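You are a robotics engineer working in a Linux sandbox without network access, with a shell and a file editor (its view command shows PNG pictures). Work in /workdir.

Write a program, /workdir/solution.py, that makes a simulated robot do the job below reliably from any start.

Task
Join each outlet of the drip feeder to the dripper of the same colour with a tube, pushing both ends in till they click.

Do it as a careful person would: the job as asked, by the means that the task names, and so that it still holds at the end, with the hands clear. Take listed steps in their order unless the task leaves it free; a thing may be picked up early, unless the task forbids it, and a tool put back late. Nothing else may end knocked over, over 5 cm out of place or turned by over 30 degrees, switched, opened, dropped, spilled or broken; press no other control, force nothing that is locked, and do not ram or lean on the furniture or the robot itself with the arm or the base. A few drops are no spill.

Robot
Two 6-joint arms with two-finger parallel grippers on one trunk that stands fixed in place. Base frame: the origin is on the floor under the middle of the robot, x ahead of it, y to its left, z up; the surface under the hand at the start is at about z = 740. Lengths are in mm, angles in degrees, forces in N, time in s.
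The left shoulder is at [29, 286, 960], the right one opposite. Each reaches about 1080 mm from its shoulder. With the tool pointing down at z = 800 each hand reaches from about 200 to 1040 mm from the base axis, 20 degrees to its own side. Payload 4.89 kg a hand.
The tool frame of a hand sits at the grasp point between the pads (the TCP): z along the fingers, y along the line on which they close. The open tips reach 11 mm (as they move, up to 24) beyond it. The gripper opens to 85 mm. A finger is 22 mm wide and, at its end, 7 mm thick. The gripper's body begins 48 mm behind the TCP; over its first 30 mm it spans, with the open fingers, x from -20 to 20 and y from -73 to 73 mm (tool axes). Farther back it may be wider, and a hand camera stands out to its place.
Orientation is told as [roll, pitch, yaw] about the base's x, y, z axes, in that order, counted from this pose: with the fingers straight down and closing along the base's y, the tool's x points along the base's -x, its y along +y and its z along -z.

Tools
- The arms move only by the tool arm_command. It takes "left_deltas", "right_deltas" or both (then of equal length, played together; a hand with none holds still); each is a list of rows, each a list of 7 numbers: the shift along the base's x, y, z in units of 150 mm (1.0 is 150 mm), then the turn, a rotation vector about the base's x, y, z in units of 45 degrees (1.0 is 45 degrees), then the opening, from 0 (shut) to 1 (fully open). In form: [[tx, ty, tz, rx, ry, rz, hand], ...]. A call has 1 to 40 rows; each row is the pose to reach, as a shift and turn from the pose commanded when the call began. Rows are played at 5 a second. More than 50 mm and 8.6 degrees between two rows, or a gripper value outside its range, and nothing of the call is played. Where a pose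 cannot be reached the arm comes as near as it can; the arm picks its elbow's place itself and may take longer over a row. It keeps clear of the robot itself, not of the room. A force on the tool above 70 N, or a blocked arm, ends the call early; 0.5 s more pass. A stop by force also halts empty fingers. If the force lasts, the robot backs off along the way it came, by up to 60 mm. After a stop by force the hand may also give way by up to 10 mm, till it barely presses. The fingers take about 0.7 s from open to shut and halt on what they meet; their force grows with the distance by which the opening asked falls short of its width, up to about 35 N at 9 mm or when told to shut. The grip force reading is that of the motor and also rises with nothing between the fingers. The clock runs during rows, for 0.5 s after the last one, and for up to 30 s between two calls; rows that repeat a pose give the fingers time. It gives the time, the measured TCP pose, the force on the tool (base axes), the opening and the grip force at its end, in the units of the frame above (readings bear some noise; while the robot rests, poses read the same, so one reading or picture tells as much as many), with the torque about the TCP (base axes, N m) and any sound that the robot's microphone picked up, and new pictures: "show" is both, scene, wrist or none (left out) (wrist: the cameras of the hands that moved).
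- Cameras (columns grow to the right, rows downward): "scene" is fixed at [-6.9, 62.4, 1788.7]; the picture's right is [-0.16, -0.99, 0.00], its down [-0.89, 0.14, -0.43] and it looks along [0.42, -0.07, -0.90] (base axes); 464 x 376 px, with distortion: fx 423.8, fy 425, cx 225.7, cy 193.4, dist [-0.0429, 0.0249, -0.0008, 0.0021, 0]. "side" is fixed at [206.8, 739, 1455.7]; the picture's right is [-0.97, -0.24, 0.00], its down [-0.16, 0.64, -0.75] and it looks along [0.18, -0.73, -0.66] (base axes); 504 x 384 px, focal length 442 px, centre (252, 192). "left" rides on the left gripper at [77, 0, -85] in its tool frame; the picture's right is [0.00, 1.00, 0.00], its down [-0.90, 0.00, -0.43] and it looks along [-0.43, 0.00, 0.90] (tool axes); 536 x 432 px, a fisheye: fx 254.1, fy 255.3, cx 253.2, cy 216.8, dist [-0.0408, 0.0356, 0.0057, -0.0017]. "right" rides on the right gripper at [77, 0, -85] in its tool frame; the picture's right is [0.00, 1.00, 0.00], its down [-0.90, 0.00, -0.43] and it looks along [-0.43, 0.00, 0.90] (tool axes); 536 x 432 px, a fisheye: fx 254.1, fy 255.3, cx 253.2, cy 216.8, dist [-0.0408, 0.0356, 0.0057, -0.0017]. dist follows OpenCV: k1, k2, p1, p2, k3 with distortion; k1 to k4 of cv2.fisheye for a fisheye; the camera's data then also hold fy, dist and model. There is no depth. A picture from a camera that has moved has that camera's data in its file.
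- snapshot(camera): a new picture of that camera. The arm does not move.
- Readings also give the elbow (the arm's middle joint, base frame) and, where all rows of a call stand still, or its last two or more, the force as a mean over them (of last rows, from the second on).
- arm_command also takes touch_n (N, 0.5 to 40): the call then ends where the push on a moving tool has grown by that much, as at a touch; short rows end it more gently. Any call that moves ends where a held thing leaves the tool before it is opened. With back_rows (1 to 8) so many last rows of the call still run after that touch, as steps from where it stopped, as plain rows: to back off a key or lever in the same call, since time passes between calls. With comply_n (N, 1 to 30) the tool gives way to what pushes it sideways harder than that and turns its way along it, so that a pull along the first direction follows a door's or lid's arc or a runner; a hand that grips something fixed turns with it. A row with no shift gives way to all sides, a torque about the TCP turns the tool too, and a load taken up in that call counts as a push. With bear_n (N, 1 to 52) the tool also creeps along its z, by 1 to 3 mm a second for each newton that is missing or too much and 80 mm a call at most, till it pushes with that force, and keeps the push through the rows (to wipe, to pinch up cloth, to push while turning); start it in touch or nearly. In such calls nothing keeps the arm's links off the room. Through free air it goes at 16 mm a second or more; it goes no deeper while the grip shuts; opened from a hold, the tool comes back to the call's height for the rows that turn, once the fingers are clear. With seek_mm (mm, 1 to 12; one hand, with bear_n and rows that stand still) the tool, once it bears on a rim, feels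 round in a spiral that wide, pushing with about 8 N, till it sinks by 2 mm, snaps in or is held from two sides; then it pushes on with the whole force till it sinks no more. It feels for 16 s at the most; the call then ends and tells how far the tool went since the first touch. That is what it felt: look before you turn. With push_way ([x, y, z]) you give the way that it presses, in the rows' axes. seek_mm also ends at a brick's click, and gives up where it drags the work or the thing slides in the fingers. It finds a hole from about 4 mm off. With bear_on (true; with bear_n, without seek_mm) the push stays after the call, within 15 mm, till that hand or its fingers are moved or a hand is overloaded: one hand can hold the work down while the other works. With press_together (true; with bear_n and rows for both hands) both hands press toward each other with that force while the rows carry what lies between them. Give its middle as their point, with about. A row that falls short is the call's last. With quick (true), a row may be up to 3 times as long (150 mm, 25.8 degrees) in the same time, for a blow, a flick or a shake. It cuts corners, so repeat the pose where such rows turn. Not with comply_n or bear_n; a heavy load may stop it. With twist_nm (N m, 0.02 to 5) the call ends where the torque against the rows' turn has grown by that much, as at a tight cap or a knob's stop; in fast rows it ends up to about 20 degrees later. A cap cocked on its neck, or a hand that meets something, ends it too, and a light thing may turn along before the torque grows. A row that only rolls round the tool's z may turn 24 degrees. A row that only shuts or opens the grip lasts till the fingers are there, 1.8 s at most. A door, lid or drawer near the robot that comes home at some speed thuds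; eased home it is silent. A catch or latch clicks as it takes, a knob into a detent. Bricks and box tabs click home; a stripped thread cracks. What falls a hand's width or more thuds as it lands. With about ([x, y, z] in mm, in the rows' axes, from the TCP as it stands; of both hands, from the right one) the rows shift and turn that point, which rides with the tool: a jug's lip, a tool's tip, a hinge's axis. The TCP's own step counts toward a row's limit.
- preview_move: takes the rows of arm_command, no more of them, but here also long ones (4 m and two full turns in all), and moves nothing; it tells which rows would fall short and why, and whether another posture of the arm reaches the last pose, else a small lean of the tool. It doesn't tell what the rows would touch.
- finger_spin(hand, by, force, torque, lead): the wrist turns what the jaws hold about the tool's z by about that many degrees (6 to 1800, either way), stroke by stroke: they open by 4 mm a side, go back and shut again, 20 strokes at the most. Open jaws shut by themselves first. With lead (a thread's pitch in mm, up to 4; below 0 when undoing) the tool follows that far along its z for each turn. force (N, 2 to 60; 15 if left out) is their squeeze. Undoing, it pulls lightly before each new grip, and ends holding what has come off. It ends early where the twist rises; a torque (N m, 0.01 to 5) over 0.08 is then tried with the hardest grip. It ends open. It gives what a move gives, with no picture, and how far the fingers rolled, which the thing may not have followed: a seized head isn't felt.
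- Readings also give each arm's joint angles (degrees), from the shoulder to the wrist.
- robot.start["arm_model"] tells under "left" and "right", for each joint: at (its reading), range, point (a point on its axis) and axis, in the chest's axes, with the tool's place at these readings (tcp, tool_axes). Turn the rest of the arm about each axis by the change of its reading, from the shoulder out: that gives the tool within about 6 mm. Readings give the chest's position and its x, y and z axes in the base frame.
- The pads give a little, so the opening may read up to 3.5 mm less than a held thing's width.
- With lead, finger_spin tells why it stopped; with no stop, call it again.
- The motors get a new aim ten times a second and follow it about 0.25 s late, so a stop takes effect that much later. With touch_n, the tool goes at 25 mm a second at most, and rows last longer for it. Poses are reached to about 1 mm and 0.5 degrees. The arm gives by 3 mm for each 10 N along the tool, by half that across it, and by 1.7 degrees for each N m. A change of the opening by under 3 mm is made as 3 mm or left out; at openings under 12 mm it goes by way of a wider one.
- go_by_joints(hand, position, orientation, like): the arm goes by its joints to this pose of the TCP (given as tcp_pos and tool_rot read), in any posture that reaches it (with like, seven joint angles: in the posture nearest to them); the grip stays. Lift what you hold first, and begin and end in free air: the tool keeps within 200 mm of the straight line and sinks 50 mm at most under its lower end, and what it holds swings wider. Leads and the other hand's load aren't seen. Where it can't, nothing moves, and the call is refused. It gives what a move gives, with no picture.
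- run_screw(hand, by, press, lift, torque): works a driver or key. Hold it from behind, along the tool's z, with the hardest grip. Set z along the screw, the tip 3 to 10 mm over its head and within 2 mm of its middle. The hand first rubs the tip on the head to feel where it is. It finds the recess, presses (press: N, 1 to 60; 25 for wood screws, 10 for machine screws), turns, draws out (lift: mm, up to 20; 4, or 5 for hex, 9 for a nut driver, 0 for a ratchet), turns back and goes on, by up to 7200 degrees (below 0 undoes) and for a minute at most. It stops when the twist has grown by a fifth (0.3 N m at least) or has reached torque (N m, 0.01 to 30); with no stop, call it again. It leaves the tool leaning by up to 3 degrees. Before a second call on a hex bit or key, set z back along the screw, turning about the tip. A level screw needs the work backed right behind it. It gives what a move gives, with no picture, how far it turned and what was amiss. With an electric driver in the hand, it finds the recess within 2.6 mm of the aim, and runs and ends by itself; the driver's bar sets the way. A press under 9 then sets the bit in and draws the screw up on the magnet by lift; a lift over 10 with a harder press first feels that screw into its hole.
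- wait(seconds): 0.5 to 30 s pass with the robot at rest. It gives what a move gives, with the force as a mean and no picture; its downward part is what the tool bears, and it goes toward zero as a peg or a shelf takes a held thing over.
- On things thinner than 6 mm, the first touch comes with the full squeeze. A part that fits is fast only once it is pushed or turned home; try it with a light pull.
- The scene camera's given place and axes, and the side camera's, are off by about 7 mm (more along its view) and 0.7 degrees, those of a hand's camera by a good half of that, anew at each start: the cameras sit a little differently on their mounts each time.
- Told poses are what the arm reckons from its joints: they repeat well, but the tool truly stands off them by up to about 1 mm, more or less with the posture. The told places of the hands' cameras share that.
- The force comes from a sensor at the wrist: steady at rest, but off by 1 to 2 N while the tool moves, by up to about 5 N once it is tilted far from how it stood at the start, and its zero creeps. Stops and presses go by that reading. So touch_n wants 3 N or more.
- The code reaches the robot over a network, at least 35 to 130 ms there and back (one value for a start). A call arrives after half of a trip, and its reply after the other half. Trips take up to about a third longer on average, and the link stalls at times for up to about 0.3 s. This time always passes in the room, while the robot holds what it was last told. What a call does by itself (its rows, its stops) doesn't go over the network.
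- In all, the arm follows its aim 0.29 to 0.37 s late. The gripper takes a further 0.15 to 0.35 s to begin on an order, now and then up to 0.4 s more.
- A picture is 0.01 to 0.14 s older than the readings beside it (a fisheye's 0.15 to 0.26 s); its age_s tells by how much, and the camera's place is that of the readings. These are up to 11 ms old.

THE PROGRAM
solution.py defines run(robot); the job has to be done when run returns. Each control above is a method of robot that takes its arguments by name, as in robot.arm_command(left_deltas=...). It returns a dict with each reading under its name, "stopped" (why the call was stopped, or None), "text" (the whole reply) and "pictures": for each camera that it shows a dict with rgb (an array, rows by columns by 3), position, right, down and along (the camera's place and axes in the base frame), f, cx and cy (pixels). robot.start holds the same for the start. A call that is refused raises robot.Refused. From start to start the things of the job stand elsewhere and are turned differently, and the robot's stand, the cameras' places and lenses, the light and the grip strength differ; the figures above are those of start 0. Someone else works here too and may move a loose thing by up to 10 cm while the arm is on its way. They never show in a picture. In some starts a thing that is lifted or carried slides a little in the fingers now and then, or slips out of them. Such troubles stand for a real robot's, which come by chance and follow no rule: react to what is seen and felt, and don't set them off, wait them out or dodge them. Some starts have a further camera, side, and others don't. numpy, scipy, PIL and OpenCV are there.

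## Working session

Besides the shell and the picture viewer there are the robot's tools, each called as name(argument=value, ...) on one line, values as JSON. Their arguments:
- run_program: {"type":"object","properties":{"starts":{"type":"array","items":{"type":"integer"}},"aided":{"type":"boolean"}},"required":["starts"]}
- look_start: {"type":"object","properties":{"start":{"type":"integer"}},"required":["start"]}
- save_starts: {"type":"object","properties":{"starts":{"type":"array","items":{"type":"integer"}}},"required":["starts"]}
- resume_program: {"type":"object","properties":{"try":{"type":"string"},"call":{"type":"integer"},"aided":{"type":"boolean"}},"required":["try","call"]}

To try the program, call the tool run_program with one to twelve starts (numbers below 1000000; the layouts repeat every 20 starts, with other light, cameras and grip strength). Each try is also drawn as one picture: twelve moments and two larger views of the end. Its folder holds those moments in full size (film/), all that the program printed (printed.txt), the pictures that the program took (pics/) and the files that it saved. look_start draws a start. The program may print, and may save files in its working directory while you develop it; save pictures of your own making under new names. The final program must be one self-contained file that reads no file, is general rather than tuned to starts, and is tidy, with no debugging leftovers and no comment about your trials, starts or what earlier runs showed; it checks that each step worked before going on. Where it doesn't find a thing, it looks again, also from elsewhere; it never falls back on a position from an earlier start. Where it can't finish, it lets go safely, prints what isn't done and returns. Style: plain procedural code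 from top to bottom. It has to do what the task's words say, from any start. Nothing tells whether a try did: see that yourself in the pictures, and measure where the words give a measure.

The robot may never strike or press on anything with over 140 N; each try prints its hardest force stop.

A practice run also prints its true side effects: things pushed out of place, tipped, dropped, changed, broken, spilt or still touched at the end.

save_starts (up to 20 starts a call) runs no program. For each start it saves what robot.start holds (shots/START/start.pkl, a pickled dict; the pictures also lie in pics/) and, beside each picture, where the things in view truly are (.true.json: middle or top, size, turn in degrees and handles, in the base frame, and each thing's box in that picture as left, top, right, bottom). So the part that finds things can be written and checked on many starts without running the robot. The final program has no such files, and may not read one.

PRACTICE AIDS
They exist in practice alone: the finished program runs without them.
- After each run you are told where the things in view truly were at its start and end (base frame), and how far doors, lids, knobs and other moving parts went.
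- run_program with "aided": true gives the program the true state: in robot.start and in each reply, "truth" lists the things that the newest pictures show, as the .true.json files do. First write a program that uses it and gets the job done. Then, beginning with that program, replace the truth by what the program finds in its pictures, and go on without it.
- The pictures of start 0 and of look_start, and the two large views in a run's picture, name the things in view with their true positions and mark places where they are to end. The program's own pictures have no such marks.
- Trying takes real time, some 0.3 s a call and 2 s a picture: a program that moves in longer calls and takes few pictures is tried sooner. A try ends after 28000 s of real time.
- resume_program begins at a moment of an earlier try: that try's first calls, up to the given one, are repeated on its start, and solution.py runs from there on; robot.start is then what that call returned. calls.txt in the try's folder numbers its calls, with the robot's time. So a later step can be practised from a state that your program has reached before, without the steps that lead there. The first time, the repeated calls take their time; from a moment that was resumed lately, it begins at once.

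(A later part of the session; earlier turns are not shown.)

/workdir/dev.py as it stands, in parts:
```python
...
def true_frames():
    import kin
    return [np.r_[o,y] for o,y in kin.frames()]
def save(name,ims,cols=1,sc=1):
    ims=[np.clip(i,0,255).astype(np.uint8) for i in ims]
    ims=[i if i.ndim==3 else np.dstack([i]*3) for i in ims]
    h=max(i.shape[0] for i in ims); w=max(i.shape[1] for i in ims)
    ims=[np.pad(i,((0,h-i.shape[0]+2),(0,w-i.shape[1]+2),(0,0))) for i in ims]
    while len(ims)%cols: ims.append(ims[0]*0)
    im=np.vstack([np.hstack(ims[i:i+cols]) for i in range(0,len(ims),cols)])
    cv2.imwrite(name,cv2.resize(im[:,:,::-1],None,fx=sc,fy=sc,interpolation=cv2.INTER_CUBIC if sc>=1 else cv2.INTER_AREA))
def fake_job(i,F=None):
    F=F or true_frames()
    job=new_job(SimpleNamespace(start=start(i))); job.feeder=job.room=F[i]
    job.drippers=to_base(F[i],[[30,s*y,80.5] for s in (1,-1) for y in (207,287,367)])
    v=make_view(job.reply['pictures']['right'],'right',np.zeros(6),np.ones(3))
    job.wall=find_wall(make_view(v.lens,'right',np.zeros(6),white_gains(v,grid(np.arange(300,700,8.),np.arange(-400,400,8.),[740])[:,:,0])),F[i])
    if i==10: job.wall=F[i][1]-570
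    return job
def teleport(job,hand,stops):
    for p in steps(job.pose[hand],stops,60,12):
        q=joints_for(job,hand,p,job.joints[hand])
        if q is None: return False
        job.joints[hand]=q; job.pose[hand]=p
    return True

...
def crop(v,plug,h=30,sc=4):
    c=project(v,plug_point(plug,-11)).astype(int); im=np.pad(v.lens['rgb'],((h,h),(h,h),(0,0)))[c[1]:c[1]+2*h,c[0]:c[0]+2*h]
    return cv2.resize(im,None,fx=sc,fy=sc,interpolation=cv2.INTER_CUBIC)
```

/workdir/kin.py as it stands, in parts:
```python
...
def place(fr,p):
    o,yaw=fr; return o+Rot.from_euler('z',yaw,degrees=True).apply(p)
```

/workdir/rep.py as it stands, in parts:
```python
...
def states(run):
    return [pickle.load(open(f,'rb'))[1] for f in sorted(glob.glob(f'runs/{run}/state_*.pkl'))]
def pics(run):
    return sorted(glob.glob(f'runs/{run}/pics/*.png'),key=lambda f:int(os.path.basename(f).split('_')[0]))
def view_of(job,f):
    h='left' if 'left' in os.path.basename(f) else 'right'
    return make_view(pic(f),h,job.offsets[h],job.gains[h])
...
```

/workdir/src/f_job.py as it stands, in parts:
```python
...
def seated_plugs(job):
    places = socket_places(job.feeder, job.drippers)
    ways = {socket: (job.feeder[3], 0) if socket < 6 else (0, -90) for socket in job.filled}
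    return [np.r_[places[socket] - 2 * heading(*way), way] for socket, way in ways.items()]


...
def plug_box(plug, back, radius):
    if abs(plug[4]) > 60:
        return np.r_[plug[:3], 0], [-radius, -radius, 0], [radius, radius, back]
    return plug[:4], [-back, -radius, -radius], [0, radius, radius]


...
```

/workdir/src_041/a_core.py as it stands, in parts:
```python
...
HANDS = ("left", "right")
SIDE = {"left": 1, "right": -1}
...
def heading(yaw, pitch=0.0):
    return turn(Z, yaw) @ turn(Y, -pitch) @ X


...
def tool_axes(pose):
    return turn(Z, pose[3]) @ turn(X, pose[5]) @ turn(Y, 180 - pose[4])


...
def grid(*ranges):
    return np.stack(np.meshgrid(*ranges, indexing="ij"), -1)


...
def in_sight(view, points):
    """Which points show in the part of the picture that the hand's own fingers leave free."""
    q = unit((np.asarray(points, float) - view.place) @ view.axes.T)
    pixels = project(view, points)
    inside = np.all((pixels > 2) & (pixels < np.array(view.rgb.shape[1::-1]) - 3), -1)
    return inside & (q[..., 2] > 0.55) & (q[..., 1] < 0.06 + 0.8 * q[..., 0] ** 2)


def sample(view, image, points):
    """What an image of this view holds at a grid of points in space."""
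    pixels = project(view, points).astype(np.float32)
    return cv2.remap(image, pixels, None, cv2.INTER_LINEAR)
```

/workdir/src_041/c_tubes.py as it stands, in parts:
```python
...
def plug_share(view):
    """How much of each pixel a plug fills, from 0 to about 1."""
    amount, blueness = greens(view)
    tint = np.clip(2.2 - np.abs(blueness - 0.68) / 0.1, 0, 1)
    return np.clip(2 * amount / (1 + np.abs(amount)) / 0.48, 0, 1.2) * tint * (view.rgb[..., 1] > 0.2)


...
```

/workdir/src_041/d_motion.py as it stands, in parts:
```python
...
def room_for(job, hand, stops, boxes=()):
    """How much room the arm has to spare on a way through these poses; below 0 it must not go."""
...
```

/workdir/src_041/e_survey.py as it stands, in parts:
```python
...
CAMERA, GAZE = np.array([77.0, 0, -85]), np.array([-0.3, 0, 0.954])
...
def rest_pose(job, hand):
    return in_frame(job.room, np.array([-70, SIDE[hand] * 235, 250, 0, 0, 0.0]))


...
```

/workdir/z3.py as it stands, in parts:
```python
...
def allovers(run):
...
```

```bash
cd /workdir && cat > z10.py <<'E'
from dev import *
F=true_frames()
for i in range(20):
    job=fake_job(i,F); job.filled=set(range(12)); out=[]
    for h in HANDS: teleport(job,h,[rest_pose(job,h)])
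    for y in (50,-40):
        seen=set()
        for h in HANDS:
            p=rest_pose(job,h)+[50,SIDE[h]*y,0,0,15,0]
            out.append(round(room_for(job,h,[p],[plug_box(q,45,6.5) for q in seated_plugs(job)])))
            teleport(job,h,[p])
            lens=job.reply['pictures'][h]; T=tool_axes(p)
            v=SimpleNamespace(lens=lens,rgb=lens['rgb'],place=p[:3]+T@CAMERA,axes=np.array([[0,1,0],[-.9,0,-.43],[-.43,0,.9]])@T.T)
            for s,plug in zip(job.filled,seated_plugs(job)):
                body=plug[:3]-grid([-4,0,4],np.arange(4,21,2))@np.array([Y,heading(*plug[3:])])
                if in_sight(v,body).all(): seen.add(s)
        out.append(sorted(set(range(12))-seen))
    print(i,out)
E
OMP_NUM_THREADS=1 python3 z10.py
```

```text
0 [105, 81, [], 106, 99, []]
1 [106, 105, [], 105, 106, []]
2 [106, 105, [], 105, 106, []]
3 [106, 105, [], 106, 106, []]
4 [105, 106, [], 106, 105, []]
5 [105, 100, [], 106, 105, []]
6 [107, 97, [], 105, 97, []]
7 [106, 105, [], 105, 106, []]
8 [106, 99, [], 105, 84, []]
9 [106, 105, [], 105, 106, []]
10 [105, 107, [], 106, 105, []]
11 [106, 105, [], 105, 106, []]
12 [106, 105, [], 105, 106, []]
13 [105, 106, [], 106, 105, []]
14 [105, 106, [], 106, 105, []]
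15 [106, 105, [], 106, 106, []]
16 [105, 106, [], 106, 106, []]
17 [105, 106, [], 106, 105, []]
18 [106, 106, [], 106, 106, []]
19 [105, 103, [], 106, 101, []]
```

run_program(starts=[220,221,222,223,225,227,230,233,235,237,238,239])

```text
start 220: the program ran to its end; ended at 734 s after 587 calls; force stops 0; side effects: none; picture: runs/042_start220/film.png
truly, at the start (base frame, mm): drip tube middle [371.0, 228.0, 752.0]; tube end middle [346.0, 352.0, 755.0], turned 42.0 degrees; tube end middle [390.0, 353.0, 755.0], turned 33.0 degrees; drip tube middle [377.0, -57.0, 752.0]; tube end middle [352.0, 67.0, 755.0], turned 42.0 degrees; tube end middle [396.0, 68.0, 755.0], turned 33.0 degrees; drip tube middle [384.0, -342.0, 752.0]; tube end middle [359.0, -218.0, 755.0], turned 42.0 degrees; tube end middle [403.0, -217.0, 755.0], turned 33.0 degrees; drip tube middle [459.0, 230.0, 752.0]; tube end middle [434.0, 354.0, 755.0], turned 42.0 degrees; tube end middle [478.0, 355.0, 755.0], turned 33.0 degrees; drip tube middle [465.0, -55.0, 752.0]; tube end middle [440.0, 69.0, 755.0], turned 42.0 degrees; tube end middle [484.0, 70.0, 755.0], turned 33.0 degrees; drip tube middle [472.0, -340.0, 752.0]
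truly, at the end (base frame, mm): drip tube middle [524.0, -213.0, 853.0]; tube end middle [583.0, -383.0, 840.0], turned 174.0 degrees; tube end middle [537.0, -40.0, 791.0], turned -138.0 degrees; drip tube middle [462.0, 131.0, 840.0]; tube end middle [570.0, 186.0, 839.0], turned -117.0 degrees; tube end middle [535.0, 41.0, 791.0], turned 141.0 degrees; drip tube middle [494.0, -167.0, 820.0]; tube end middle [579.0, -224.0, 839.0], turned 155.0 degrees; tube end middle [538.0, -79.0, 791.0], turned 77.0 degrees; drip tube middle [464.0, 183.0, 850.0]; tube end middle [568.0, 266.0, 839.0], turned -134.0 degrees; tube end middle [534.0, 81.0, 791.0], turned -156.0 degrees; drip tube middle [505.0, 178.0, 828.0]; tube end middle [566.0, 345.0, 840.0], turned -123.0 degrees; tube end middle [536.0, 1.0, 791.0], turned 85.0 degrees; drip tube middle [509.0, -227.0, 810.0]
 seated left 3 1.16
  729   seated left 4 1.14
  729   seated left 5 1.11
  729   seated left 6 1.15
  729   seated left 7 0.43
  729   seated left 8 0.55
  729   seated right 0 1.15
  729   seated right 1 1.16
  729   seated right 2 1.17
  729   seated right 3 1.13
  729   seated right 4 1.13
  729   seated right 5 0.98
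  729   seated right 9 0.88
  729   seated right 10 0.41
  729   seated right 11 1.15
  733 over 0 tubes sure 1.00 []
  733 ................................................................................................................................................................................................................................................................................................................................................................................................................................................................................................................................................................................................................................................................................................................................................................................................................................................................................................................................................................................................................................................................................................................................................................................................................................................................................................................................................................................................................................................................................................................................................................................................................................................................................................................................................................................................................................................................................................................................................................................................................................................................................
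Each outlet is joined to the dripper of its colour.

start 221: the program ran to its end; ended at 743 s after 595 calls; force stops 0; side effects: none; picture: runs/042_start221/film.png
truly, at the start (base frame, mm): drip tube middle [413.0, 166.0, 752.0]; tube end middle [400.0, 292.0, 755.0], turned 37.0 degrees; tube end middle [444.0, 289.0, 755.0], turned 28.0 degrees; drip tube middle [394.0, -119.0, 752.0]; tube end middle [381.0, 7.0, 755.0], turned 37.0 degrees; tube end middle [425.0, 4.0, 755.0], turned 28.0 degrees; drip tube middle [375.0, -403.0, 752.0]; tube end middle [362.0, -277.0, 755.0], turned 37.0 degrees; tube end middle [406.0, -280.0, 755.0], turned 28.0 degrees; drip tube middle [501.0, 160.0, 752.0]; tube end middle [487.0, 286.0, 755.0], turned 37.0 degrees; tube end middle [531.0, 283.0, 755.0], turned 28.0 degrees; drip tube middle [482.0, -124.0, 752.0]; tube end middle [469.0, 2.0, 755.0], turned 37.0 degrees; tube end middle [512.0, -1.0, 755.0], turned 28.0 degrees; drip tube middle [463.0, -409.0, 752.0]
truly, at the end (base frame, mm): drip tube middle [530.0, -286.0, 850.0]; tube end middle [570.0, -462.0, 839.0], turned 165.0 degrees; tube end middle [555.0, -115.0, 791.0], turned 161.0 degrees; drip tube middle [496.0, 61.0, 837.0]; tube end middle [608.0, 107.0, 839.0], turned -120.0 degrees; tube end middle [560.0, -35.0, 791.0], turned 125.0 degrees; drip tube middle [509.0, -238.0, 816.0]; tube end middle [581.0, -302.0, 839.0], turned 151.0 degrees; tube end middle [551.0, -155.0, 791.0], turned 85.0 degrees; drip tube middle [502.0, 114.0, 847.0]; tube end middle [613.0, 186.0, 839.0], turned -139.0 degrees; tube end middle [563.0, 5.0, 791.0], turned -161.0 degrees; drip tube middle [545.0, 105.0, 826.0]; tube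 end middle [619.0, 266.0, 839.0], turned -124.0 degrees; tube end middle [557.0, -74.0, 791.0], turned 78.0 degrees; drip tube middle [508.0, -300.0, 810.0]
  seated left 2 1.13
  738   seated left 3 1.17
  738   seated left 4 1.18
  738   seated left 5 1.10
  738   seated left 6 1.14
  738   seated left 7 0.40
  738   seated left 8 0.72
  738   seated right 0 1.20
  738   seated right 1 1.16
  738   seated right 2 1.20
  738   seated right 3 1.17
  738   seated right 4 1.20
  738   seated right 9 1.03
  738   seated right 10 0.52
  738   seated right 11 1.16
  743 over 0 tubes sure 1.00 []
  743 ...................................................................................................................................................................................................................................................................................................................................................................................................................................................................................................................................................................................................................................................................................................................................................................................................................................................................................................................................................................................................................................................................................................................................................................................................................................................................................................................................................................................................................................................................................................................................................................................................................................................................................................................................................................................................................................................................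.............................................................................................................................................................................................................
Each outlet is joined to the dripper of its colour.

start 222: the program ran to its end; ended at 720 s after 567 calls; force stops 0; side effects: none; picture: runs/042_start222/film.png
truly, at the start (base frame, mm): drip tube middle [467.0, 89.0, 752.0]; tube end middle [450.0, 214.0, 755.0], turned 38.0 degrees; tube end middle [494.0, 213.0, 755.0], turned 30.0 degrees; drip tube middle [455.0, -196.0, 752.0]; tube end middle [439.0, -70.0, 755.0], turned 38.0 degrees; tube end middle [483.0, -72.0, 755.0], turned 30.0 degrees; drip tube middle [444.0, -481.0, 752.0]; tube end middle [427.0, -355.0, 755.0], turned 38.0 degrees; tube end middle [471.0, -357.0, 755.0], turned 30.0 degrees; drip tube middle [555.0, 85.0, 752.0]; tube end middle [538.0, 211.0, 755.0], turned 38.0 degrees; tube end middle [582.0, 209.0, 755.0], turned 30.0 degrees; drip tube middle [543.0, -199.0, 752.0]; tube end middle [527.0, -74.0, 755.0], turned 38.0 degrees; tube end middle [571.0, -76.0, 755.0], turned 30.0 degrees; drip tube middle [532.0, -484.0, 752.0]
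truly, at the end (base frame, mm): drip tube middle [595.0, -361.0, 850.0]; tube end middle [641.0, -535.0, 839.0], turned 176.0 degrees; tube end middle [616.0, -189.0, 791.0], turned 114.0 degrees; drip tube middle [553.0, -13.0, 838.0]; tube end middle [663.0, 35.0, 840.0], turned -119.0 degrees; tube end middle [619.0, -108.0, 791.0], turned 111.0 degrees; drip tube middle [574.0, -315.0, 814.0]; tube end middle [647.0, -375.0, 839.0], turned 148.0 degrees; tube end middle [615.0, -228.0, 791.0], turned 83.0 degrees; drip tube middle [558.0, 39.0, 848.0]; tube end middle [667.0, 115.0, 839.0], turned -135.0 degrees; tube end middle [621.0, -68.0, 791.0], turned 121.0 degrees; drip tube middle [599.0, 30.0, 825.0]; tube end middle [670.0, 194.0, 840.0], turned -124.0 degrees; tube end middle [618.0, -148.0, 791.0], turned 79.0 degrees; drip tube middle [574.0, -373.0, 809.0]
 seated left 3 1.19
  715   seated left 4 1.20
  715   seated left 5 1.16
  715   seated left 6 1.14
  715   seated left 7 0.71
  715   seated left 8 0.56
  715   seated right 0 1.20
  715   seated right 1 1.20
  715   seated right 2 1.20
  715   seated right 3 1.20
  715   seated right 4 1.20
  715   seated right 5 1.12
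  715   seated right 9 0.82
  715   seated right 10 0.74
  715   seated right 11 1.15
  719 over 0 tubes sure 1.00 []
  719 ................................................................................................................................................................................................................................................................................................................................................................................................................................................................................................................................................................................................................................................................................................................................................................................................................................................................................................................................................................................................................................................................................................................................................................................................................................................................................................................................................................................................................................................................................................................................................................................................................................................................................................................................................................................................................................................................................................................................................................................................................................................................................
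Each outlet is joined to the dripper of its colour.

start 223: the program ran to its end; ended at 823 s after 625 calls; force stops 0; side effects: none; picture: runs/042_start223/film.png
truly, at the start (base frame, mm): drip tube middle [274.0, 190.0, 752.0]; tube end middle [253.0, 315.0, 755.0], turned 40.0 degrees; tube end middle [297.0, 314.0, 755.0], turned 32.0 degrees; drip tube middle [272.0, -95.0, 752.0]; tube end middle [251.0, 30.0, 755.0], turned 40.0 degrees; tube end middle [295.0, 29.0, 755.0], turned 32.0 degrees; drip tube middle [270.0, -380.0, 752.0]; tube end middle [249.0, -255.0, 755.0], turned 40.0 degrees; tube end middle [293.0, -256.0, 755.0], turned 32.0 degrees; drip tube middle [362.0, 189.0, 752.0]; tube end middle [341.0, 314.0, 755.0], turned 40.0 degrees; tube end middle [385.0, 314.0, 755.0], turned 32.0 degrees; drip tube middle [360.0, -96.0, 752.0]; tube end middle [339.0, 29.0, 755.0], turned 40.0 degrees; tube end middle [383.0, 29.0, 755.0], turned 32.0 degrees; drip tube middle [358.0, -381.0, 752.0]
truly, at the end (base frame, mm): drip tube middle [417.0, -258.0, 828.0]; tube end middle [469.0, -427.0, 839.0], turned -177.0 degrees; tube end middle [433.0, -83.0, 791.0], turned 81.0 degrees; drip tube middle [363.0, 89.0, 840.0]; tube end middle [473.0, 142.0, 839.0], turned -115.0 degrees; tube end middle [434.0, -3.0, 791.0], turned 103.0 degrees; drip tube middle [382.0, -211.0, 825.0]; tube end middle [470.0, -268.0, 839.0], turned 158.0 degrees; tube end middle [433.0, -123.0, 792.0], turned 129.0 degrees; drip tube middle [367.0, 142.0, 851.0]; tube end middle [474.0, 222.0, 839.0], turned -135.0 degrees; tube end middle [434.0, 38.0, 791.0], turned 122.0 degrees; drip tube middle [408.0, 135.0, 828.0]; tube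 end middle [474.0, 302.0, 839.0], turned -124.0 degrees; tube end middle [433.0, -42.0, 791.0], turned 82.0 degrees; drip tube middle [413.0, -263.0, 812.0]
  seated left 2 1.13
  817   seated left 3 1.18
  817   seated left 4 1.18
  817   seated left 5 1.14
  817   seated left 6 1.14
  817   seated left 7 0.60
  817   seated left 8 0.48
  817   seated right 0 1.17
  817   seated right 1 1.19
  817   seated right 2 1.18
  817   seated right 3 1.18
  817   seated right 4 1.17
  817   seated right 9 0.81
  817   seated right 10 1.10
  817   seated right 11 1.14
  822 over 0 tubes sure 1.00 []
  822 ...................................................................................................................................................................................................................................................................................................................................................................................................................................................................................................................................................................................................................................................................................................................................................................................................................................................................................................................................................................................................................................................................................................................................................................................................................................................................................................................................................................................................................................................................................................................................................................................................................................................................................................................................................................................................................................................................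.............................................................................................................................................................................................................
Each outlet is joined to the dripper of its colour.

start 225: the program ran to its end; ended at 754 s after 595 calls; force stops 0; side effects: none; picture: runs/042_start225/film.png
truly, at the start (base frame, mm): drip tube middle [385.0, 174.0, 752.0]; tube end middle [355.0, 297.0, 755.0], turned 44.0 degrees; tube end middle [399.0, 300.0, 755.0], turned 36.0 degrees; drip tube middle [404.0, -111.0, 752.0]; tube end middle [374.0, 12.0, 755.0], turned 44.0 degrees; tube end middle [418.0, 15.0, 755.0], turned 36.0 degrees; drip tube middle [423.0, -395.0, 752.0]; tube end middle [393.0, -272.0, 755.0], turned 44.0 degrees; tube end middle [437.0, -269.0, 755.0], turned 36.0 degrees; drip tube middle [473.0, 180.0, 752.0]; tube end middle [443.0, 303.0, 755.0], turned 44.0 degrees; tube end middle [487.0, 306.0, 755.0], turned 36.0 degrees; drip tube middle [492.0, -105.0, 752.0]; tube end middle [462.0, 18.0, 755.0], turned 44.0 degrees; tube end middle [505.0, 21.0, 755.0], turned 36.0 degrees; drip tube middle [511.0, -389.0, 752.0]
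truly, at the end (base frame, mm): drip tube middle [561.0, -259.0, 850.0]; tube end middle [624.0, -427.0, 839.0], turned 173.0 degrees; tube end middle [562.0, -87.0, 791.0], turned 155.0 degrees; drip tube middle [480.0, 81.0, 839.0]; tube end middle [586.0, 141.0, 839.0], turned -120.0 degrees; tube end middle [557.0, -6.0, 791.0], turned 111.0 degrees; drip tube middle [534.0, -214.0, 816.0]; tube end middle [613.0, -268.0, 839.0], turned 155.0 degrees; tube end middle [564.0, -126.0, 791.0], turned 79.0 degrees; drip tube middle [479.0, 133.0, 849.0]; tube end middle [581.0, 221.0, 840.0], turned -128.0 degrees; tube end middle [554.0, 34.0, 791.0], turned 124.0 degrees; drip tube middle [521.0, 130.0, 828.0]; tube end middle [575.0, 300.0, 840.0], turned -123.0 degrees; tube end middle [560.0, -45.0, 791.0], turned 88.0 degrees; drip tube middle [541.0, -275.0, 810.0]
  seated left 2 1.12
  749   seated left 3 1.17
  749   seated left 4 1.16
  749   seated left 5 1.12
  749   seated left 6 1.13
  749   seated left 7 0.63
  749   seated left 8 0.73
  749   seated right 0 1.17
  749   seated right 1 1.17
  749   seated right 2 1.19
  749   seated right 3 1.18
  749   seated right 4 1.19
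  749   seated right 9 0.69
  749   seated right 10 0.76
  749   seated right 11 1.17
  753 over 0 tubes sure 1.00 []
  753 ................................................................................................................................................................................................................................................................................................................................................................................................................................................................................................................................................................................................................................................................................................................................................................................................................................................................................................................................................................................................................................................................................................................................................................................................................................................................................................................................................................................................................................................................................................................................................................................................................................................................................................................................................................................................................................................................................................................................................................................................................................................................................
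Each outlet is joined to the dripper of its colour.

start 227: the program ran to its end; ended at 718 s after 596 calls; force stops 0; side effects: none; picture: runs/042_start227/film.png
truly, at the start (base frame, mm): drip tube middle [397.0, 214.0, 752.0]; tube end middle [380.0, 339.0, 755.0], turned 39.0 degrees; tube end middle [423.0, 338.0, 755.0], turned 30.0 degrees; drip tube middle [388.0, -71.0, 752.0]; tube end middle [370.0, 54.0, 755.0], turned 39.0 degrees; tube end middle [414.0, 53.0, 755.0], turned 30.0 degrees; drip tube middle [378.0, -356.0, 752.0]; tube end middle [360.0, -230.0, 755.0], turned 39.0 degrees; tube end middle [404.0, -232.0, 755.0], turned 30.0 degrees; drip tube middle [485.0, 211.0, 752.0]; tube end middle [467.0, 336.0, 755.0], turned 39.0 degrees; tube end middle [511.0, 335.0, 755.0], turned 30.0 degrees; drip tube middle [475.0, -74.0, 752.0]; tube end middle [458.0, 52.0, 755.0], turned 39.0 degrees; tube end middle [502.0, 50.0, 755.0], turned 30.0 degrees; drip tube middle [466.0, -359.0, 752.0]
truly, at the end (base frame, mm): drip tube middle [529.0, -234.0, 850.0]; tube end middle [575.0, -408.0, 839.0], turned 166.0 degrees; tube end middle [548.0, -63.0, 791.0], turned 123.0 degrees; drip tube middle [483.0, 111.0, 840.0]; tube end middle [594.0, 161.0, 839.0], turned -118.0 degrees; tube end middle [550.0, 18.0, 791.0], turned 105.0 degrees; drip tube middle [507.0, -187.0, 816.0]; tube end middle [580.0, -249.0, 840.0], turned 149.0 degrees; tube end middle [547.0, -102.0, 791.0], turned 87.0 degrees; drip tube middle [489.0, 164.0, 851.0]; tube end middle [597.0, 241.0, 839.0], turned -135.0 degrees; tube end middle [552.0, 58.0, 791.0], turned 169.0 degrees; drip tube middle [530.0, 157.0, 828.0]; tube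 end middle [599.0, 321.0, 839.0], turned -124.0 degrees; tube end middle [549.0, -21.0, 791.0], turned 81.0 degrees; drip tube middle [506.0, -248.0, 810.0]
  seated left 2 1.17
  712   seated left 3 1.19
  712   seated left 4 1.19
  712   seated left 5 1.18
  712   seated left 6 1.13
  712   seated left 7 0.52
  712   seated left 8 0.83
  712   seated right 0 1.19
  712   seated right 1 1.20
  712   seated right 2 1.20
  712   seated right 3 1.20
  712   seated right 4 1.20
  712   seated right 9 1.07
  712   seated right 10 0.60
  712   seated right 11 1.17
  717 over 0 tubes sure 1.00 []
  717 ...................................................................................................................................................................................................................................................................................................................................................................................................................................................................................................................................................................................................................................................................................................................................................................................................................................................................................................................................................................................................................................................................................................................................................................................................................................................................................................................................................................................................................................................................................................................................................................................................................................................................................................................................................................................................................................................................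.............................................................................................................................................................................................................
Each outlet is joined to the dripper of its colour.

start 230: the program ran to its end; ended at 763 s after 597 calls; force stops 0; side effects: none; picture: runs/042_start230/film.png
truly, at the start (base frame, mm): drip tube middle [327.0, 72.0, 752.0]; tube end middle [296.0, 195.0, 755.0], turned 45.0 degrees; tube end middle [340.0, 198.0, 755.0], turned 36.0 degrees; drip tube middle [346.0, -212.0, 752.0]; tube end middle [316.0, -89.0, 755.0], turned 45.0 degrees; tube end middle [360.0, -86.0, 755.0], turned 36.0 degrees; drip tube middle [366.0, -497.0, 752.0]; tube end middle [335.0, -374.0, 755.0], turned 45.0 degrees; tube end middle [379.0, -371.0, 755.0], turned 36.0 degrees; drip tube middle [414.0, 78.0, 752.0]; tube end middle [384.0, 201.0, 755.0], turned 45.0 degrees; tube end middle [428.0, 204.0, 755.0], turned 36.0 degrees; drip tube middle [434.0, -206.0, 752.0]; tube end middle [404.0, -83.0, 755.0], turned 45.0 degrees; tube end middle [448.0, -80.0, 755.0], turned 36.0 degrees; drip tube middle [454.0, -490.0, 752.0]
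truly, at the end (base frame, mm): drip tube middle [496.0, -361.0, 847.0]; tube end middle [567.0, -529.0, 840.0], turned 178.0 degrees; tube end middle [505.0, -188.0, 791.0], turned -178.0 degrees; drip tube middle [423.0, -20.0, 839.0]; tube end middle [528.0, 40.0, 839.0], turned -119.0 degrees; tube end middle [499.0, -107.0, 791.0], turned 137.0 degrees; drip tube middle [469.0, -319.0, 818.0]; tube end middle [556.0, -369.0, 839.0], turned 158.0 degrees; tube end middle [507.0, -227.0, 791.0], turned 87.0 degrees; drip tube middle [422.0, 32.0, 849.0]; tube end middle [523.0, 119.0, 839.0], turned -129.0 degrees; tube end middle [497.0, -67.0, 791.0], turned 144.0 degrees; drip tube middle [464.0, 28.0, 828.0]; tube end middle [517.0, 199.0, 839.0], turned -125.0 degrees; tube end middle [502.0, -147.0, 791.0], turned 86.0 degrees; drip tube middle [491.0, -373.0, 810.0]
 seated left 3 1.18
  758   seated left 4 1.17
  758   seated left 5 1.15
  758   seated left 6 1.13
  758   seated left 7 0.58
  758   seated left 8 0.49
  758   seated right 0 1.13
  758   seated right 1 1.20
  758   seated right 2 1.19
  758   seated right 3 1.19
  758   seated right 4 1.20
  758   seated right 5 1.07
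  758   seated right 9 0.98
  758   seated right 10 1.16
  758   seated right 11 1.15
  762 over 0 tubes sure 1.00 []
  762 ................................................................................................................................................................................................................................................................................................................................................................................................................................................................................................................................................................................................................................................................................................................................................................................................................................................................................................................................................................................................................................................................................................................................................................................................................................................................................................................................................................................................................................................................................................................................................................................................................................................................................................................................................................................................................................................................................................................................................................................................................................................................................
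Each outlet is joined to the dripper of its colour.

start 233: the program ran to its end; ended at 787 s after 617 calls; force stops 0; side effects: none; picture: runs/042_start233/film.png
truly, at the start (base frame, mm): drip tube middle [433.0, 168.0, 752.0]; tube end middle [405.0, 291.0, 755.0], turned 44.0 degrees; tube end middle [449.0, 293.0, 755.0], turned 35.0 degrees; drip tube middle [449.0, -117.0, 752.0]; tube end middle [421.0, 6.0, 755.0], turned 44.0 degrees; tube end middle [465.0, 9.0, 755.0], turned 35.0 degrees; drip tube middle [465.0, -402.0, 752.0]; tube end middle [437.0, -278.0, 755.0], turned 44.0 degrees; tube end middle [481.0, -276.0, 755.0], turned 35.0 degrees; drip tube middle [521.0, 172.0, 752.0]; tube end middle [493.0, 296.0, 755.0], turned 44.0 degrees; tube end middle [537.0, 298.0, 755.0], turned 35.0 degrees; drip tube middle [537.0, -112.0, 752.0]; tube end middle [509.0, 11.0, 755.0], turned 44.0 degrees; tube end middle [552.0, 14.0, 755.0], turned 35.0 degrees; drip tube middle [553.0, -397.0, 752.0]
truly, at the end (base frame, mm): drip tube middle [600.0, -269.0, 830.0]; tube end middle [666.0, -436.0, 839.0], turned 176.0 degrees; tube end middle [609.0, -94.0, 791.0], turned 90.0 degrees; drip tube middle [528.0, 73.0, 840.0]; tube end middle [634.0, 133.0, 839.0], turned -120.0 degrees; tube end middle [604.0, -14.0, 791.0], turned 115.0 degrees; drip tube middle [567.0, -225.0, 824.0]; tube end middle [657.0, -277.0, 839.0], turned 157.0 degrees; tube end middle [611.0, -134.0, 791.0], turned 120.0 degrees; drip tube middle [529.0, 125.0, 851.0]; tube end middle [630.0, 212.0, 840.0], turned -128.0 degrees; tube end middle [602.0, 26.0, 791.0], turned 118.0 degrees; drip tube middle [570.0, 122.0, 828.0]; tube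 end middle [625.0, 292.0, 839.0], turned -123.0 degrees; tube end middle [606.0, -53.0, 791.0], turned 86.0 degrees; drip tube middle [594.0, -278.0, 811.0]
 seated left 3 1.19
  782   seated left 4 1.18
  782   seated left 5 1.16
  782   seated left 6 1.15
  782   seated left 7 0.64
  782   seated left 8 0.54
  782   seated right 0 1.19
  782   seated right 1 1.20
  782   seated right 2 1.20
  782   seated right 3 1.19
  782   seated right 4 1.20
  782   seated right 5 1.14
  782   seated right 9 1.01
  782   seated right 10 1.17
  782   seated right 11 1.15
  786 over 0 tubes sure 1.00 []
  786 ...................................................................................................................................................................................................................................................................................................................................................................................................................................................................................................................................................................................................................................................................................................................................................................................................................................................................................................................................................................................................................................................................................................................................................................................................................................................................................................................................................................................................................................................................................................................................................................................................................................................................................................................................................................................................................................................................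.............................................................................................................................................................................................................
Each outlet is joined to the dripper of its colour.

start 235: the program ran to its end; ended at 716 s after 584 calls; force stops 0; side effects: none; picture: runs/042_start235/film.png
truly, at the start (base frame, mm): drip tube middle [371.0, 165.0, 752.0]; tube end middle [350.0, 290.0, 755.0], turned 40.0 degrees; tube end middle [394.0, 290.0, 755.0], turned 32.0 degrees; drip tube middle [368.0, -120.0, 752.0]; tube end middle [348.0, 5.0, 755.0], turned 40.0 degrees; tube end middle [392.0, 5.0, 755.0], turned 32.0 degrees; drip tube middle [366.0, -405.0, 752.0]; tube end middle [345.0, -280.0, 755.0], turned 40.0 degrees; tube end middle [389.0, -280.0, 755.0], turned 32.0 degrees; drip tube middle [459.0, 164.0, 752.0]; tube end middle [438.0, 289.0, 755.0], turned 40.0 degrees; tube end middle [482.0, 289.0, 755.0], turned 32.0 degrees; drip tube middle [456.0, -121.0, 752.0]; tube end middle [436.0, 4.0, 755.0], turned 40.0 degrees; tube end middle [480.0, 4.0, 755.0], turned 32.0 degrees; drip tube middle [454.0, -406.0, 752.0]
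truly, at the end (base frame, mm): drip tube middle [505.0, -281.0, 831.0]; tube end middle [563.0, -453.0, 839.0], turned 172.0 degrees; tube end middle [528.0, -108.0, 791.0], turned 155.0 degrees; drip tube middle [460.0, 65.0, 839.0]; tube end middle [569.0, 117.0, 840.0], turned -110.0 degrees; tube end middle [529.0, -27.0, 791.0], turned 138.0 degrees; drip tube middle [486.0, -236.0, 833.0]; tube end middle [565.0, -293.0, 839.0], turned 155.0 degrees; tube end middle [527.0, -147.0, 791.0], turned 88.0 degrees; drip tube middle [462.0, 118.0, 849.0]; tube end middle [570.0, 197.0, 840.0], turned -136.0 degrees; tube end middle [529.0, 13.0, 791.0], turned -179.0 degrees; drip tube middle [504.0, 111.0, 827.0]; tube end middle [570.0, 277.0, 839.0], turned -123.0 degrees; tube end middle [528.0, -66.0, 791.0], turned 83.0 degrees; drip tube middle [500.0, -291.0, 811.0]
 seated left 3 1.14
  711   seated left 4 1.13
  711   seated left 5 1.12
  711   seated left 6 1.13
  711   seated left 7 0.47
  711   seated left 8 0.60
  711   seated right 0 1.17
  711   seated right 1 1.17
  711   seated right 2 1.17
  711   seated right 3 1.17
  711   seated right 4 1.13
  711   seated right 5 1.07
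  711   seated right 9 0.92
  711   seated right 10 1.12
  711   seated right 11 1.12
  715 over 0 tubes sure 1.00 []
  715 ................................................................................................................................................................................................................................................................................................................................................................................................................................................................................................................................................................................................................................................................................................................................................................................................................................................................................................................................................................................................................................................................................................................................................................................................................................................................................................................................................................................................................................................................................................................................................................................................................................................................................................................................................................................................................................................................................................................................................................................................................................................................................
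Each outlet is joined to the dripper of its colour.

start 237: the program ran to its end; ended at 755 s after 584 calls; force stops 0; side effects: none; picture: runs/042_start237/film.png
truly, at the start (base frame, mm): drip tube middle [280.0, 180.0, 752.0]; tube end middle [257.0, 304.0, 755.0], turned 41.0 degrees; tube end middle [301.0, 305.0, 755.0], turned 33.0 degrees; drip tube middle [283.0, -105.0, 752.0]; tube end middle [260.0, 19.0, 755.0], turned 41.0 degrees; tube end middle [304.0, 20.0, 755.0], turned 33.0 degrees; drip tube middle [286.0, -390.0, 752.0]; tube end middle [263.0, -266.0, 755.0], turned 41.0 degrees; tube end middle [307.0, -265.0, 755.0], turned 33.0 degrees; drip tube middle [368.0, 181.0, 752.0]; tube end middle [345.0, 305.0, 755.0], turned 41.0 degrees; tube end middle [389.0, 306.0, 755.0], turned 33.0 degrees; drip tube middle [371.0, -104.0, 752.0]; tube end middle [348.0, 20.0, 755.0], turned 41.0 degrees; tube end middle [392.0, 21.0, 755.0], turned 33.0 degrees; drip tube middle [374.0, -389.0, 752.0]
truly, at the end (base frame, mm): drip tube middle [425.0, -265.0, 834.0]; tube end middle [485.0, -434.0, 839.0], turned -174.0 degrees; tube end middle [443.0, -90.0, 791.0], turned -157.0 degrees; drip tube middle [370.0, 82.0, 840.0]; tube end middle [479.0, 136.0, 839.0], turned -121.0 degrees; tube end middle [442.0, -9.0, 791.0], turned 135.0 degrees; drip tube middle [394.0, -217.0, 828.0]; tube end middle [483.0, -274.0, 839.0], turned 156.0 degrees; tube end middle [443.0, -129.0, 792.0], turned 112.0 degrees; drip tube middle [373.0, 134.0, 851.0]; tube end middle [478.0, 216.0, 840.0], turned -133.0 degrees; tube end middle [441.0, 31.0, 791.0], turned -165.0 degrees; drip tube middle [414.0, 128.0, 828.0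]; tube end middle [477.0, 295.0, 840.0], turned -122.0 degrees; tube end middle [442.0, -48.0, 791.0], turned 83.0 degrees; drip tube middle [415.0, -276.0, 810.0]
 seated left 3 1.19
  750   seated left 4 1.19
  750   seated left 5 1.19
  750   seated left 6 1.15
  750   seated left 7 0.56
  750   seated left 8 0.74
  750   seated right 0 1.17
  750   seated right 1 1.19
  750   seated right 2 1.20
  750   seated right 3 1.19
  750   seated right 4 1.19
  750   seated right 5 1.07
  750   seated right 9 1.01
  750   seated right 10 1.12
  750   seated right 11 1.11
  755 over 0 tubes sure 1.00 []
  755 ............................................................................................................................................................................................................................................................................................................................................................................................................................................................................................................................................................................................................................................................................................................................................................................................................................................................................................................................................................................................................................................................................................................................................................................................................................................................................................................................................................................................................................................................................................................................................................................................................................................................................................................................................................................................................................................................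....................................................................................................................................................................................................................
Each outlet is joined to the dripper of its colour.

start 238: the program ran to its end; ended at 793 s after 604 calls; force stops 0; side effects: none; picture: runs/042_start238/film.png
truly, at the start (base frame, mm): drip tube middle [389.0, 207.0, 752.0]; tube end middle [368.0, 332.0, 755.0], turned 40.0 degrees; tube end middle [412.0, 332.0, 755.0], turned 32.0 degrees; drip tube middle [388.0, -78.0, 752.0]; tube end middle [367.0, 47.0, 755.0], turned 40.0 degrees; tube end middle [411.0, 47.0, 755.0], turned 32.0 degrees; drip tube middle [386.0, -363.0, 752.0]; tube end middle [365.0, -238.0, 755.0], turned 40.0 degrees; tube end middle [409.0, -238.0, 755.0], turned 32.0 degrees; drip tube middle [477.0, 206.0, 752.0]; tube end middle [456.0, 331.0, 755.0], turned 40.0 degrees; tube end middle [500.0, 331.0, 755.0], turned 32.0 degrees; drip tube middle [476.0, -79.0, 752.0]; tube end middle [455.0, 46.0, 755.0], turned 40.0 degrees; tube end middle [499.0, 46.0, 755.0], turned 32.0 degrees; drip tube middle [474.0, -364.0, 752.0]
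truly, at the end (base frame, mm): drip tube middle [527.0, -239.0, 834.0]; tube end middle [584.0, -410.0, 839.0], turned 173.0 degrees; tube end middle [548.0, -66.0, 791.0], turned 167.0 degrees; drip tube middle [478.0, 107.0, 839.0]; tube end middle [588.0, 159.0, 839.0], turned -119.0 degrees; tube end middle [549.0, 15.0, 791.0], turned 106.0 degrees; drip tube middle [501.0, -191.0, 834.0]; tube end middle [586.0, -250.0, 839.0], turned 157.0 degrees; tube end middle [548.0, -105.0, 791.0], turned 93.0 degrees; drip tube middle [481.0, 160.0, 850.0]; tube end middle [588.0, 239.0, 839.0], turned -136.0 degrees; tube end middle [548.0, 55.0, 791.0], turned 173.0 degrees; drip tube middle [523.0, 153.0, 828.0]; tube end middle [588.0, 319.0, 840.0], turned -125.0 degrees; tube end middle [548.0, -24.0, 791.0], turned 82.0 degrees; drip tube middle [518.0, -251.0, 810.0]
 seated left 3 1.18
  788   seated left 4 1.16
  788   seated left 5 1.11
  788   seated left 6 1.16
  788   seated left 7 0.55
  788   seated left 8 0.62
  788   seated right 0 1.17
  788   seated right 1 1.19
  788   seated right 2 1.18
  788   seated right 3 1.13
  788   seated right 4 1.16
  788   seated right 5 1.01
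  788   seated right 9 0.94
  788   seated right 10 1.14
  788   seated right 11 1.13
  792 over 0 tubes sure 1.00 []
  792 ................................................................................................................................................................................................................................................................................................................................................................................................................................................................................................................................................................................................................................................................................................................................................................................................................................................................................................................................................................................................................................................................................................................................................................................................................................................................................................................................................................................................................................................................................................................................................................................................................................................................................................................................................................................................................................................................................................................................................................................................................................................................................
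Each outlet is joined to the dripper of its colour.

start 239: the program ran to its end; ended at 732 s after 593 calls; force stops 0; side effects: none; picture: runs/042_start239/film.png
truly, at the start (base frame, mm): drip tube middle [302.0, 237.0, 752.0]; tube end middle [276.0, 361.0, 755.0], turned 43.0 degrees; tube end middle [320.0, 362.0, 755.0], turned 34.0 degrees; drip tube middle [313.0, -48.0, 752.0]; tube end middle [286.0, 76.0, 755.0], turned 43.0 degrees; tube end middle [330.0, 78.0, 755.0], turned 34.0 degrees; drip tube middle [323.0, -333.0, 752.0]; tube end middle [297.0, -209.0, 755.0], turned 43.0 degrees; tube end middle [341.0, -207.0, 755.0], turned 34.0 degrees; drip tube middle [390.0, 240.0, 752.0]; tube end middle [364.0, 364.0, 755.0], turned 43.0 degrees; tube end middle [408.0, 366.0, 755.0], turned 34.0 degrees; drip tube middle [401.0, -45.0, 752.0]; tube end middle [374.0, 79.0, 755.0], turned 43.0 degrees; tube end middle [418.0, 81.0, 755.0], turned 34.0 degrees; drip tube middle [411.0, -329.0, 752.0]
truly, at the end (base frame, mm): drip tube middle [458.0, -202.0, 849.0]; tube end middle [523.0, -371.0, 839.0], turned -171.0 degrees; tube end middle [472.0, -29.0, 791.0], turned -93.0 degrees; drip tube middle [395.0, 142.0, 839.0]; tube end middle [502.0, 198.0, 839.0], turned -118.0 degrees; tube end middle [469.0, 52.0, 791.0], turned 117.0 degrees; drip tube middle [432.0, -158.0, 819.0]; tube end middle [517.0, -212.0, 839.0], turned 156.0 degrees; tube end middle [474.0, -68.0, 791.0], turned 90.0 degrees; drip tube middle [396.0, 194.0, 850.0]; tube end middle [499.0, 278.0, 839.0], turned -127.0 degrees; tube end middle [468.0, 92.0, 791.0], turned -163.0 degrees; drip tube middle [437.0, 189.0, 828.0];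 tube end middle [496.0, 358.0, 839.0], turned -123.0 degrees; tube end middle [470.0, 13.0, 791.0], turned 85.0 degrees; drip tube middle [449.0, -215.0, 810.0]
  seated left 2 1.19
  728   seated left 3 1.20
  728   seated left 4 1.20
  728   seated left 5 1.19
  728   seated left 6 1.15
  728   seated left 7 0.78
  728   seated left 8 1.10
  728   seated right 0 1.18
  728   seated right 1 1.20
  728   seated right 2 1.20
  728   seated right 3 1.19
  728   seated right 4 1.19
  728   seated right 9 0.96
  728   seated right 10 1.20
  728   seated right 11 1.16
  732 over 0 tubes sure 1.00 []
  732 ...............................................................................................................................................................................................................................................................................................................................................................................................................................................................................................................................................................................................................................................................................................................................................................................................................................................................................................................................................................................................................................................................................................................................................................................................................................................................................................................................................................................................................................................................................................................................................................................................................................................................................................................................................................................................................................................................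.................................................................................................................................................................................................................
Each outlet is joined to the dripper of its colour.
```

```bash
cd /workdir && cat > z11.py <<'E'
from z3 import *
ims=[]
for run in sys.argv[1:]:
    job=SimpleNamespace(**states(run)[-1]); P=[f for f in pics(run) if 'scene' not in f][-4:-2]
    V=[view_of(job,f) for f in P]; row={}
    for s,plug in zip(job.filled,seated_plugs(job)):
        r=[]
        for offs in ([-4,0,4],[-5,0,5],[-5.5,-4,0,4,5.5]):
            body=plug[:3]-grid(offs,np.arange(4,21,2))@np.array([Y,heading(*plug[3:])])
            r.append(max([sample(v,plug_share(v),body).mean(1).max() for v in V if in_sight(v,body).all()],default=-1))
        row[int(s)]=np.round(r,2)
        if s in (7,8,10) and len(ims)<12: ims.append(crop(V[s>8],plug,25,5))
    print(run,{s:row[s].tolist() for s in (7,8,10)})
save('v/a.png',ims,6)
E
OMP_NUM_THREADS=1 python3 z11.py $(ls runs | grep ^042_) | sed 's/0000000[0-9]*//g; s/99999[0-9]*//g' | cut -c1-200; grep -c Trouble runs/042_*/printed.txt | tr '\n' ' '
```

```text
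042_start220 {7: [0.4300000071525574, 0.41, 0.4300000071525574], 8: [0.550000011920929, 0.550000011920929, 0.550000011920929], 10: [0.40, 0.40, 0.40]}
042_start221 {7: [0.4, 0.4, 0.4], 8: [0.7200000286102295, 0.7200000286102295, 0.7200000286102295], 10: [0.51, 0.51, 0.51]}
042_start222 {7: [0.70, 0.70, 0.70], 8: [0.5600000023841858, 0.5600000023841858, 0.5600000023841858], 10: [0.7400000095367432, 0.7400000095367432, 0.7400000095367432]}
042_start223 {7: [0.6000000238418579, 0.6000000238418579, 0.6000000238418579], 8: [0.47, 0.47, 0.47], 10: [1.100000023841858, 1.100000023841858, 1.100000023841858]}
042_start225 {7: [0.62, 0.62, 0.62], 8: [0.7300000190734863, 0.7300000190734863, 0.7300000190734863], 10: [0.75, 0.75, 0.75]}
042_start227 {7: [0.51, 0.51, 0.51], 8: [0.82, 0.82, 0.82], 10: [0.6000000238418579, 0.6000000238418579, 0.6000000238418579]}
042_start230 {7: [0.57, 0.57, 0.57], 8: [0.49000000953674316, 0.49000000953674316, 0.49000000953674316], 10: [1.15, 1.15, 1.15]}
042_start233 {7: [0.63, 0.63, 0.63], 8: [0.5400000214576721, 0.5400000214576721, 0.5400000214576721], 10: [1.16, 1.16, 1.16]}
042_start235 {7: [0.46, 0.3700000047683716, 0.46], 8: [0.6000000238418579, 0.6000000238418579, 0.6000000238418579], 10: [1.1200000047683716, 1.1200000047683716, 1.1200000047683716]}
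042_start237 {7: [0.5600000023841858, 0.5600000023841858, 0.5600000023841858], 8: [0.7400000095367432, 0.7400000095367432, 0.7400000095367432], 10: [1.1200000047683716, 1.1200000047683716, 1.120000004
042_start238 {7: [0.550000011920929, 0.550000011920929, 0.550000011920929], 8: [0.6200000047683716, 0.6200000047683716, 0.6200000047683716], 10: [1.13, 1.13, 1.13]}
042_start239 {7: [0.77, 0.77, 0.77], 8: [1.100000023841858, 1.100000023841858, 1.100000023841858], 10: [1.2000000476837158, 1.2000000476837158, 1.2000000476837158]}
runs/042_start220/printed.txt:0 runs/042_start221/printed.txt:0 runs/042_start222/printed.txt:0 runs/042_start223/printed.txt:0 runs/042_start225/printed.txt:0 runs/042_start227/printed.txt:0 runs/042_start230/printed.txt:0 runs/042_start233/printed.txt:0 runs/042_start235/printed.txt:0 runs/042_start237/printed.txt:0 runs/042_start238/printed.txt:0 runs/042_start239/printed.txt:0 
```

View /workdir/v/a.png

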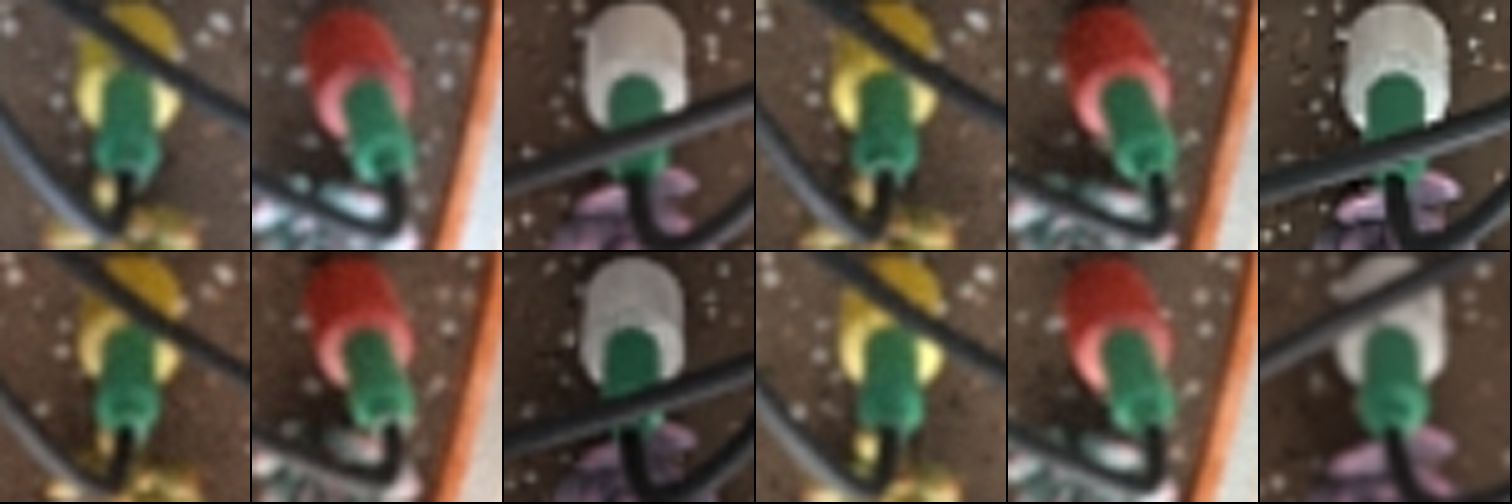

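```bash
cd /workdir && cat > z11.py <<'E'
from z3 import *
import collections
lo=collections.defaultdict(list); empty=collections.defaultdict(list)
def val(V,plug):
    body=plug[:3]-grid([-3,0,3],np.arange(4,21,2))@np.array([Y,heading(*plug[3:])])
    r=[np.percentile(sample(v,plug_share(v),body),[70,85]) for v in V if in_sight(v,body).all()]
    return np.max(r,0) if r else None
for run in sys.argv[1:]:
    job=SimpleNamespace(**states(run)[-1]); P=[f for f in pics(run) if 'scene' not in f]
    V=[view_of(job,f) for f in P[-4:-2]]
    for s,plug in zip(job.filled,seated_plugs(job)): lo[s].append(val(V,plug))
    for f in P[4:18]:
        V=[view_of(job,f)]
        for s,plug in zip(job.filled,seated_plugs(job)):
            x=val(V,plug)
            if x is not None and V[0].place[2]>950: empty[s].append(x)
    for job,V,t in allovers(run):
        filled=set(job.filled); job.filled=set(range(12))
        for s,plug in zip(job.filled,seated_plugs(job)):
            x=val(V[:2],plug)
            if x is not None and s not in filled: empty[s].append(x)
for s in range(12): print(s,'filled min',np.min(lo[s],0).round(2),'empty',len(empty[s]),'max',np.max(empty[s],0).round(2), 'p90',np.percentile(empty[s],90,axis=0).round(2))
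E
OMP_NUM_THREADS=1 python3 z11.py $(ls runs | grep ^042_)
```

```text
0 filled min [1.12 1.15] empty 156 max [0.02 0.04] p90 [0. 0.]
1 filled min [1.18 1.2 ] empty 214 max [0.02 0.04] p90 [0.   0.01]
2 filled min [1.19 1.2 ] empty 288 max [0.04 0.16] p90 [0.02 0.07]
3 filled min [1.16 1.18] empty 132 max [0.02 0.12] p90 [0.   0.01]
4 filled min [1.18 1.2 ] empty 141 max [0.05 0.22] p90 [0.01 0.1 ]
5 filled min [1.13 1.15] empty 237 max [0.02 0.04] p90 [0.   0.02]
6 filled min [1.14 1.17] empty 57 max [0. 0.] p90 [0. 0.]
7 filled min [0.63 0.85] empty 43 max [0. 0.] p90 [0. 0.]
8 filled min [0.59 0.84] empty 46 max [0. 0.] p90 [0. 0.]
9 filled min [1.03 1.07] empty 58 max [0. 0.] p90 [0. 0.]
10 filled min [0.63 0.74] empty 50 max [0. 0.] p90 [0. 0.]
11 filled min [1.17 1.19] empty 186 max [0. 0.] p90 [0. 0.]
```

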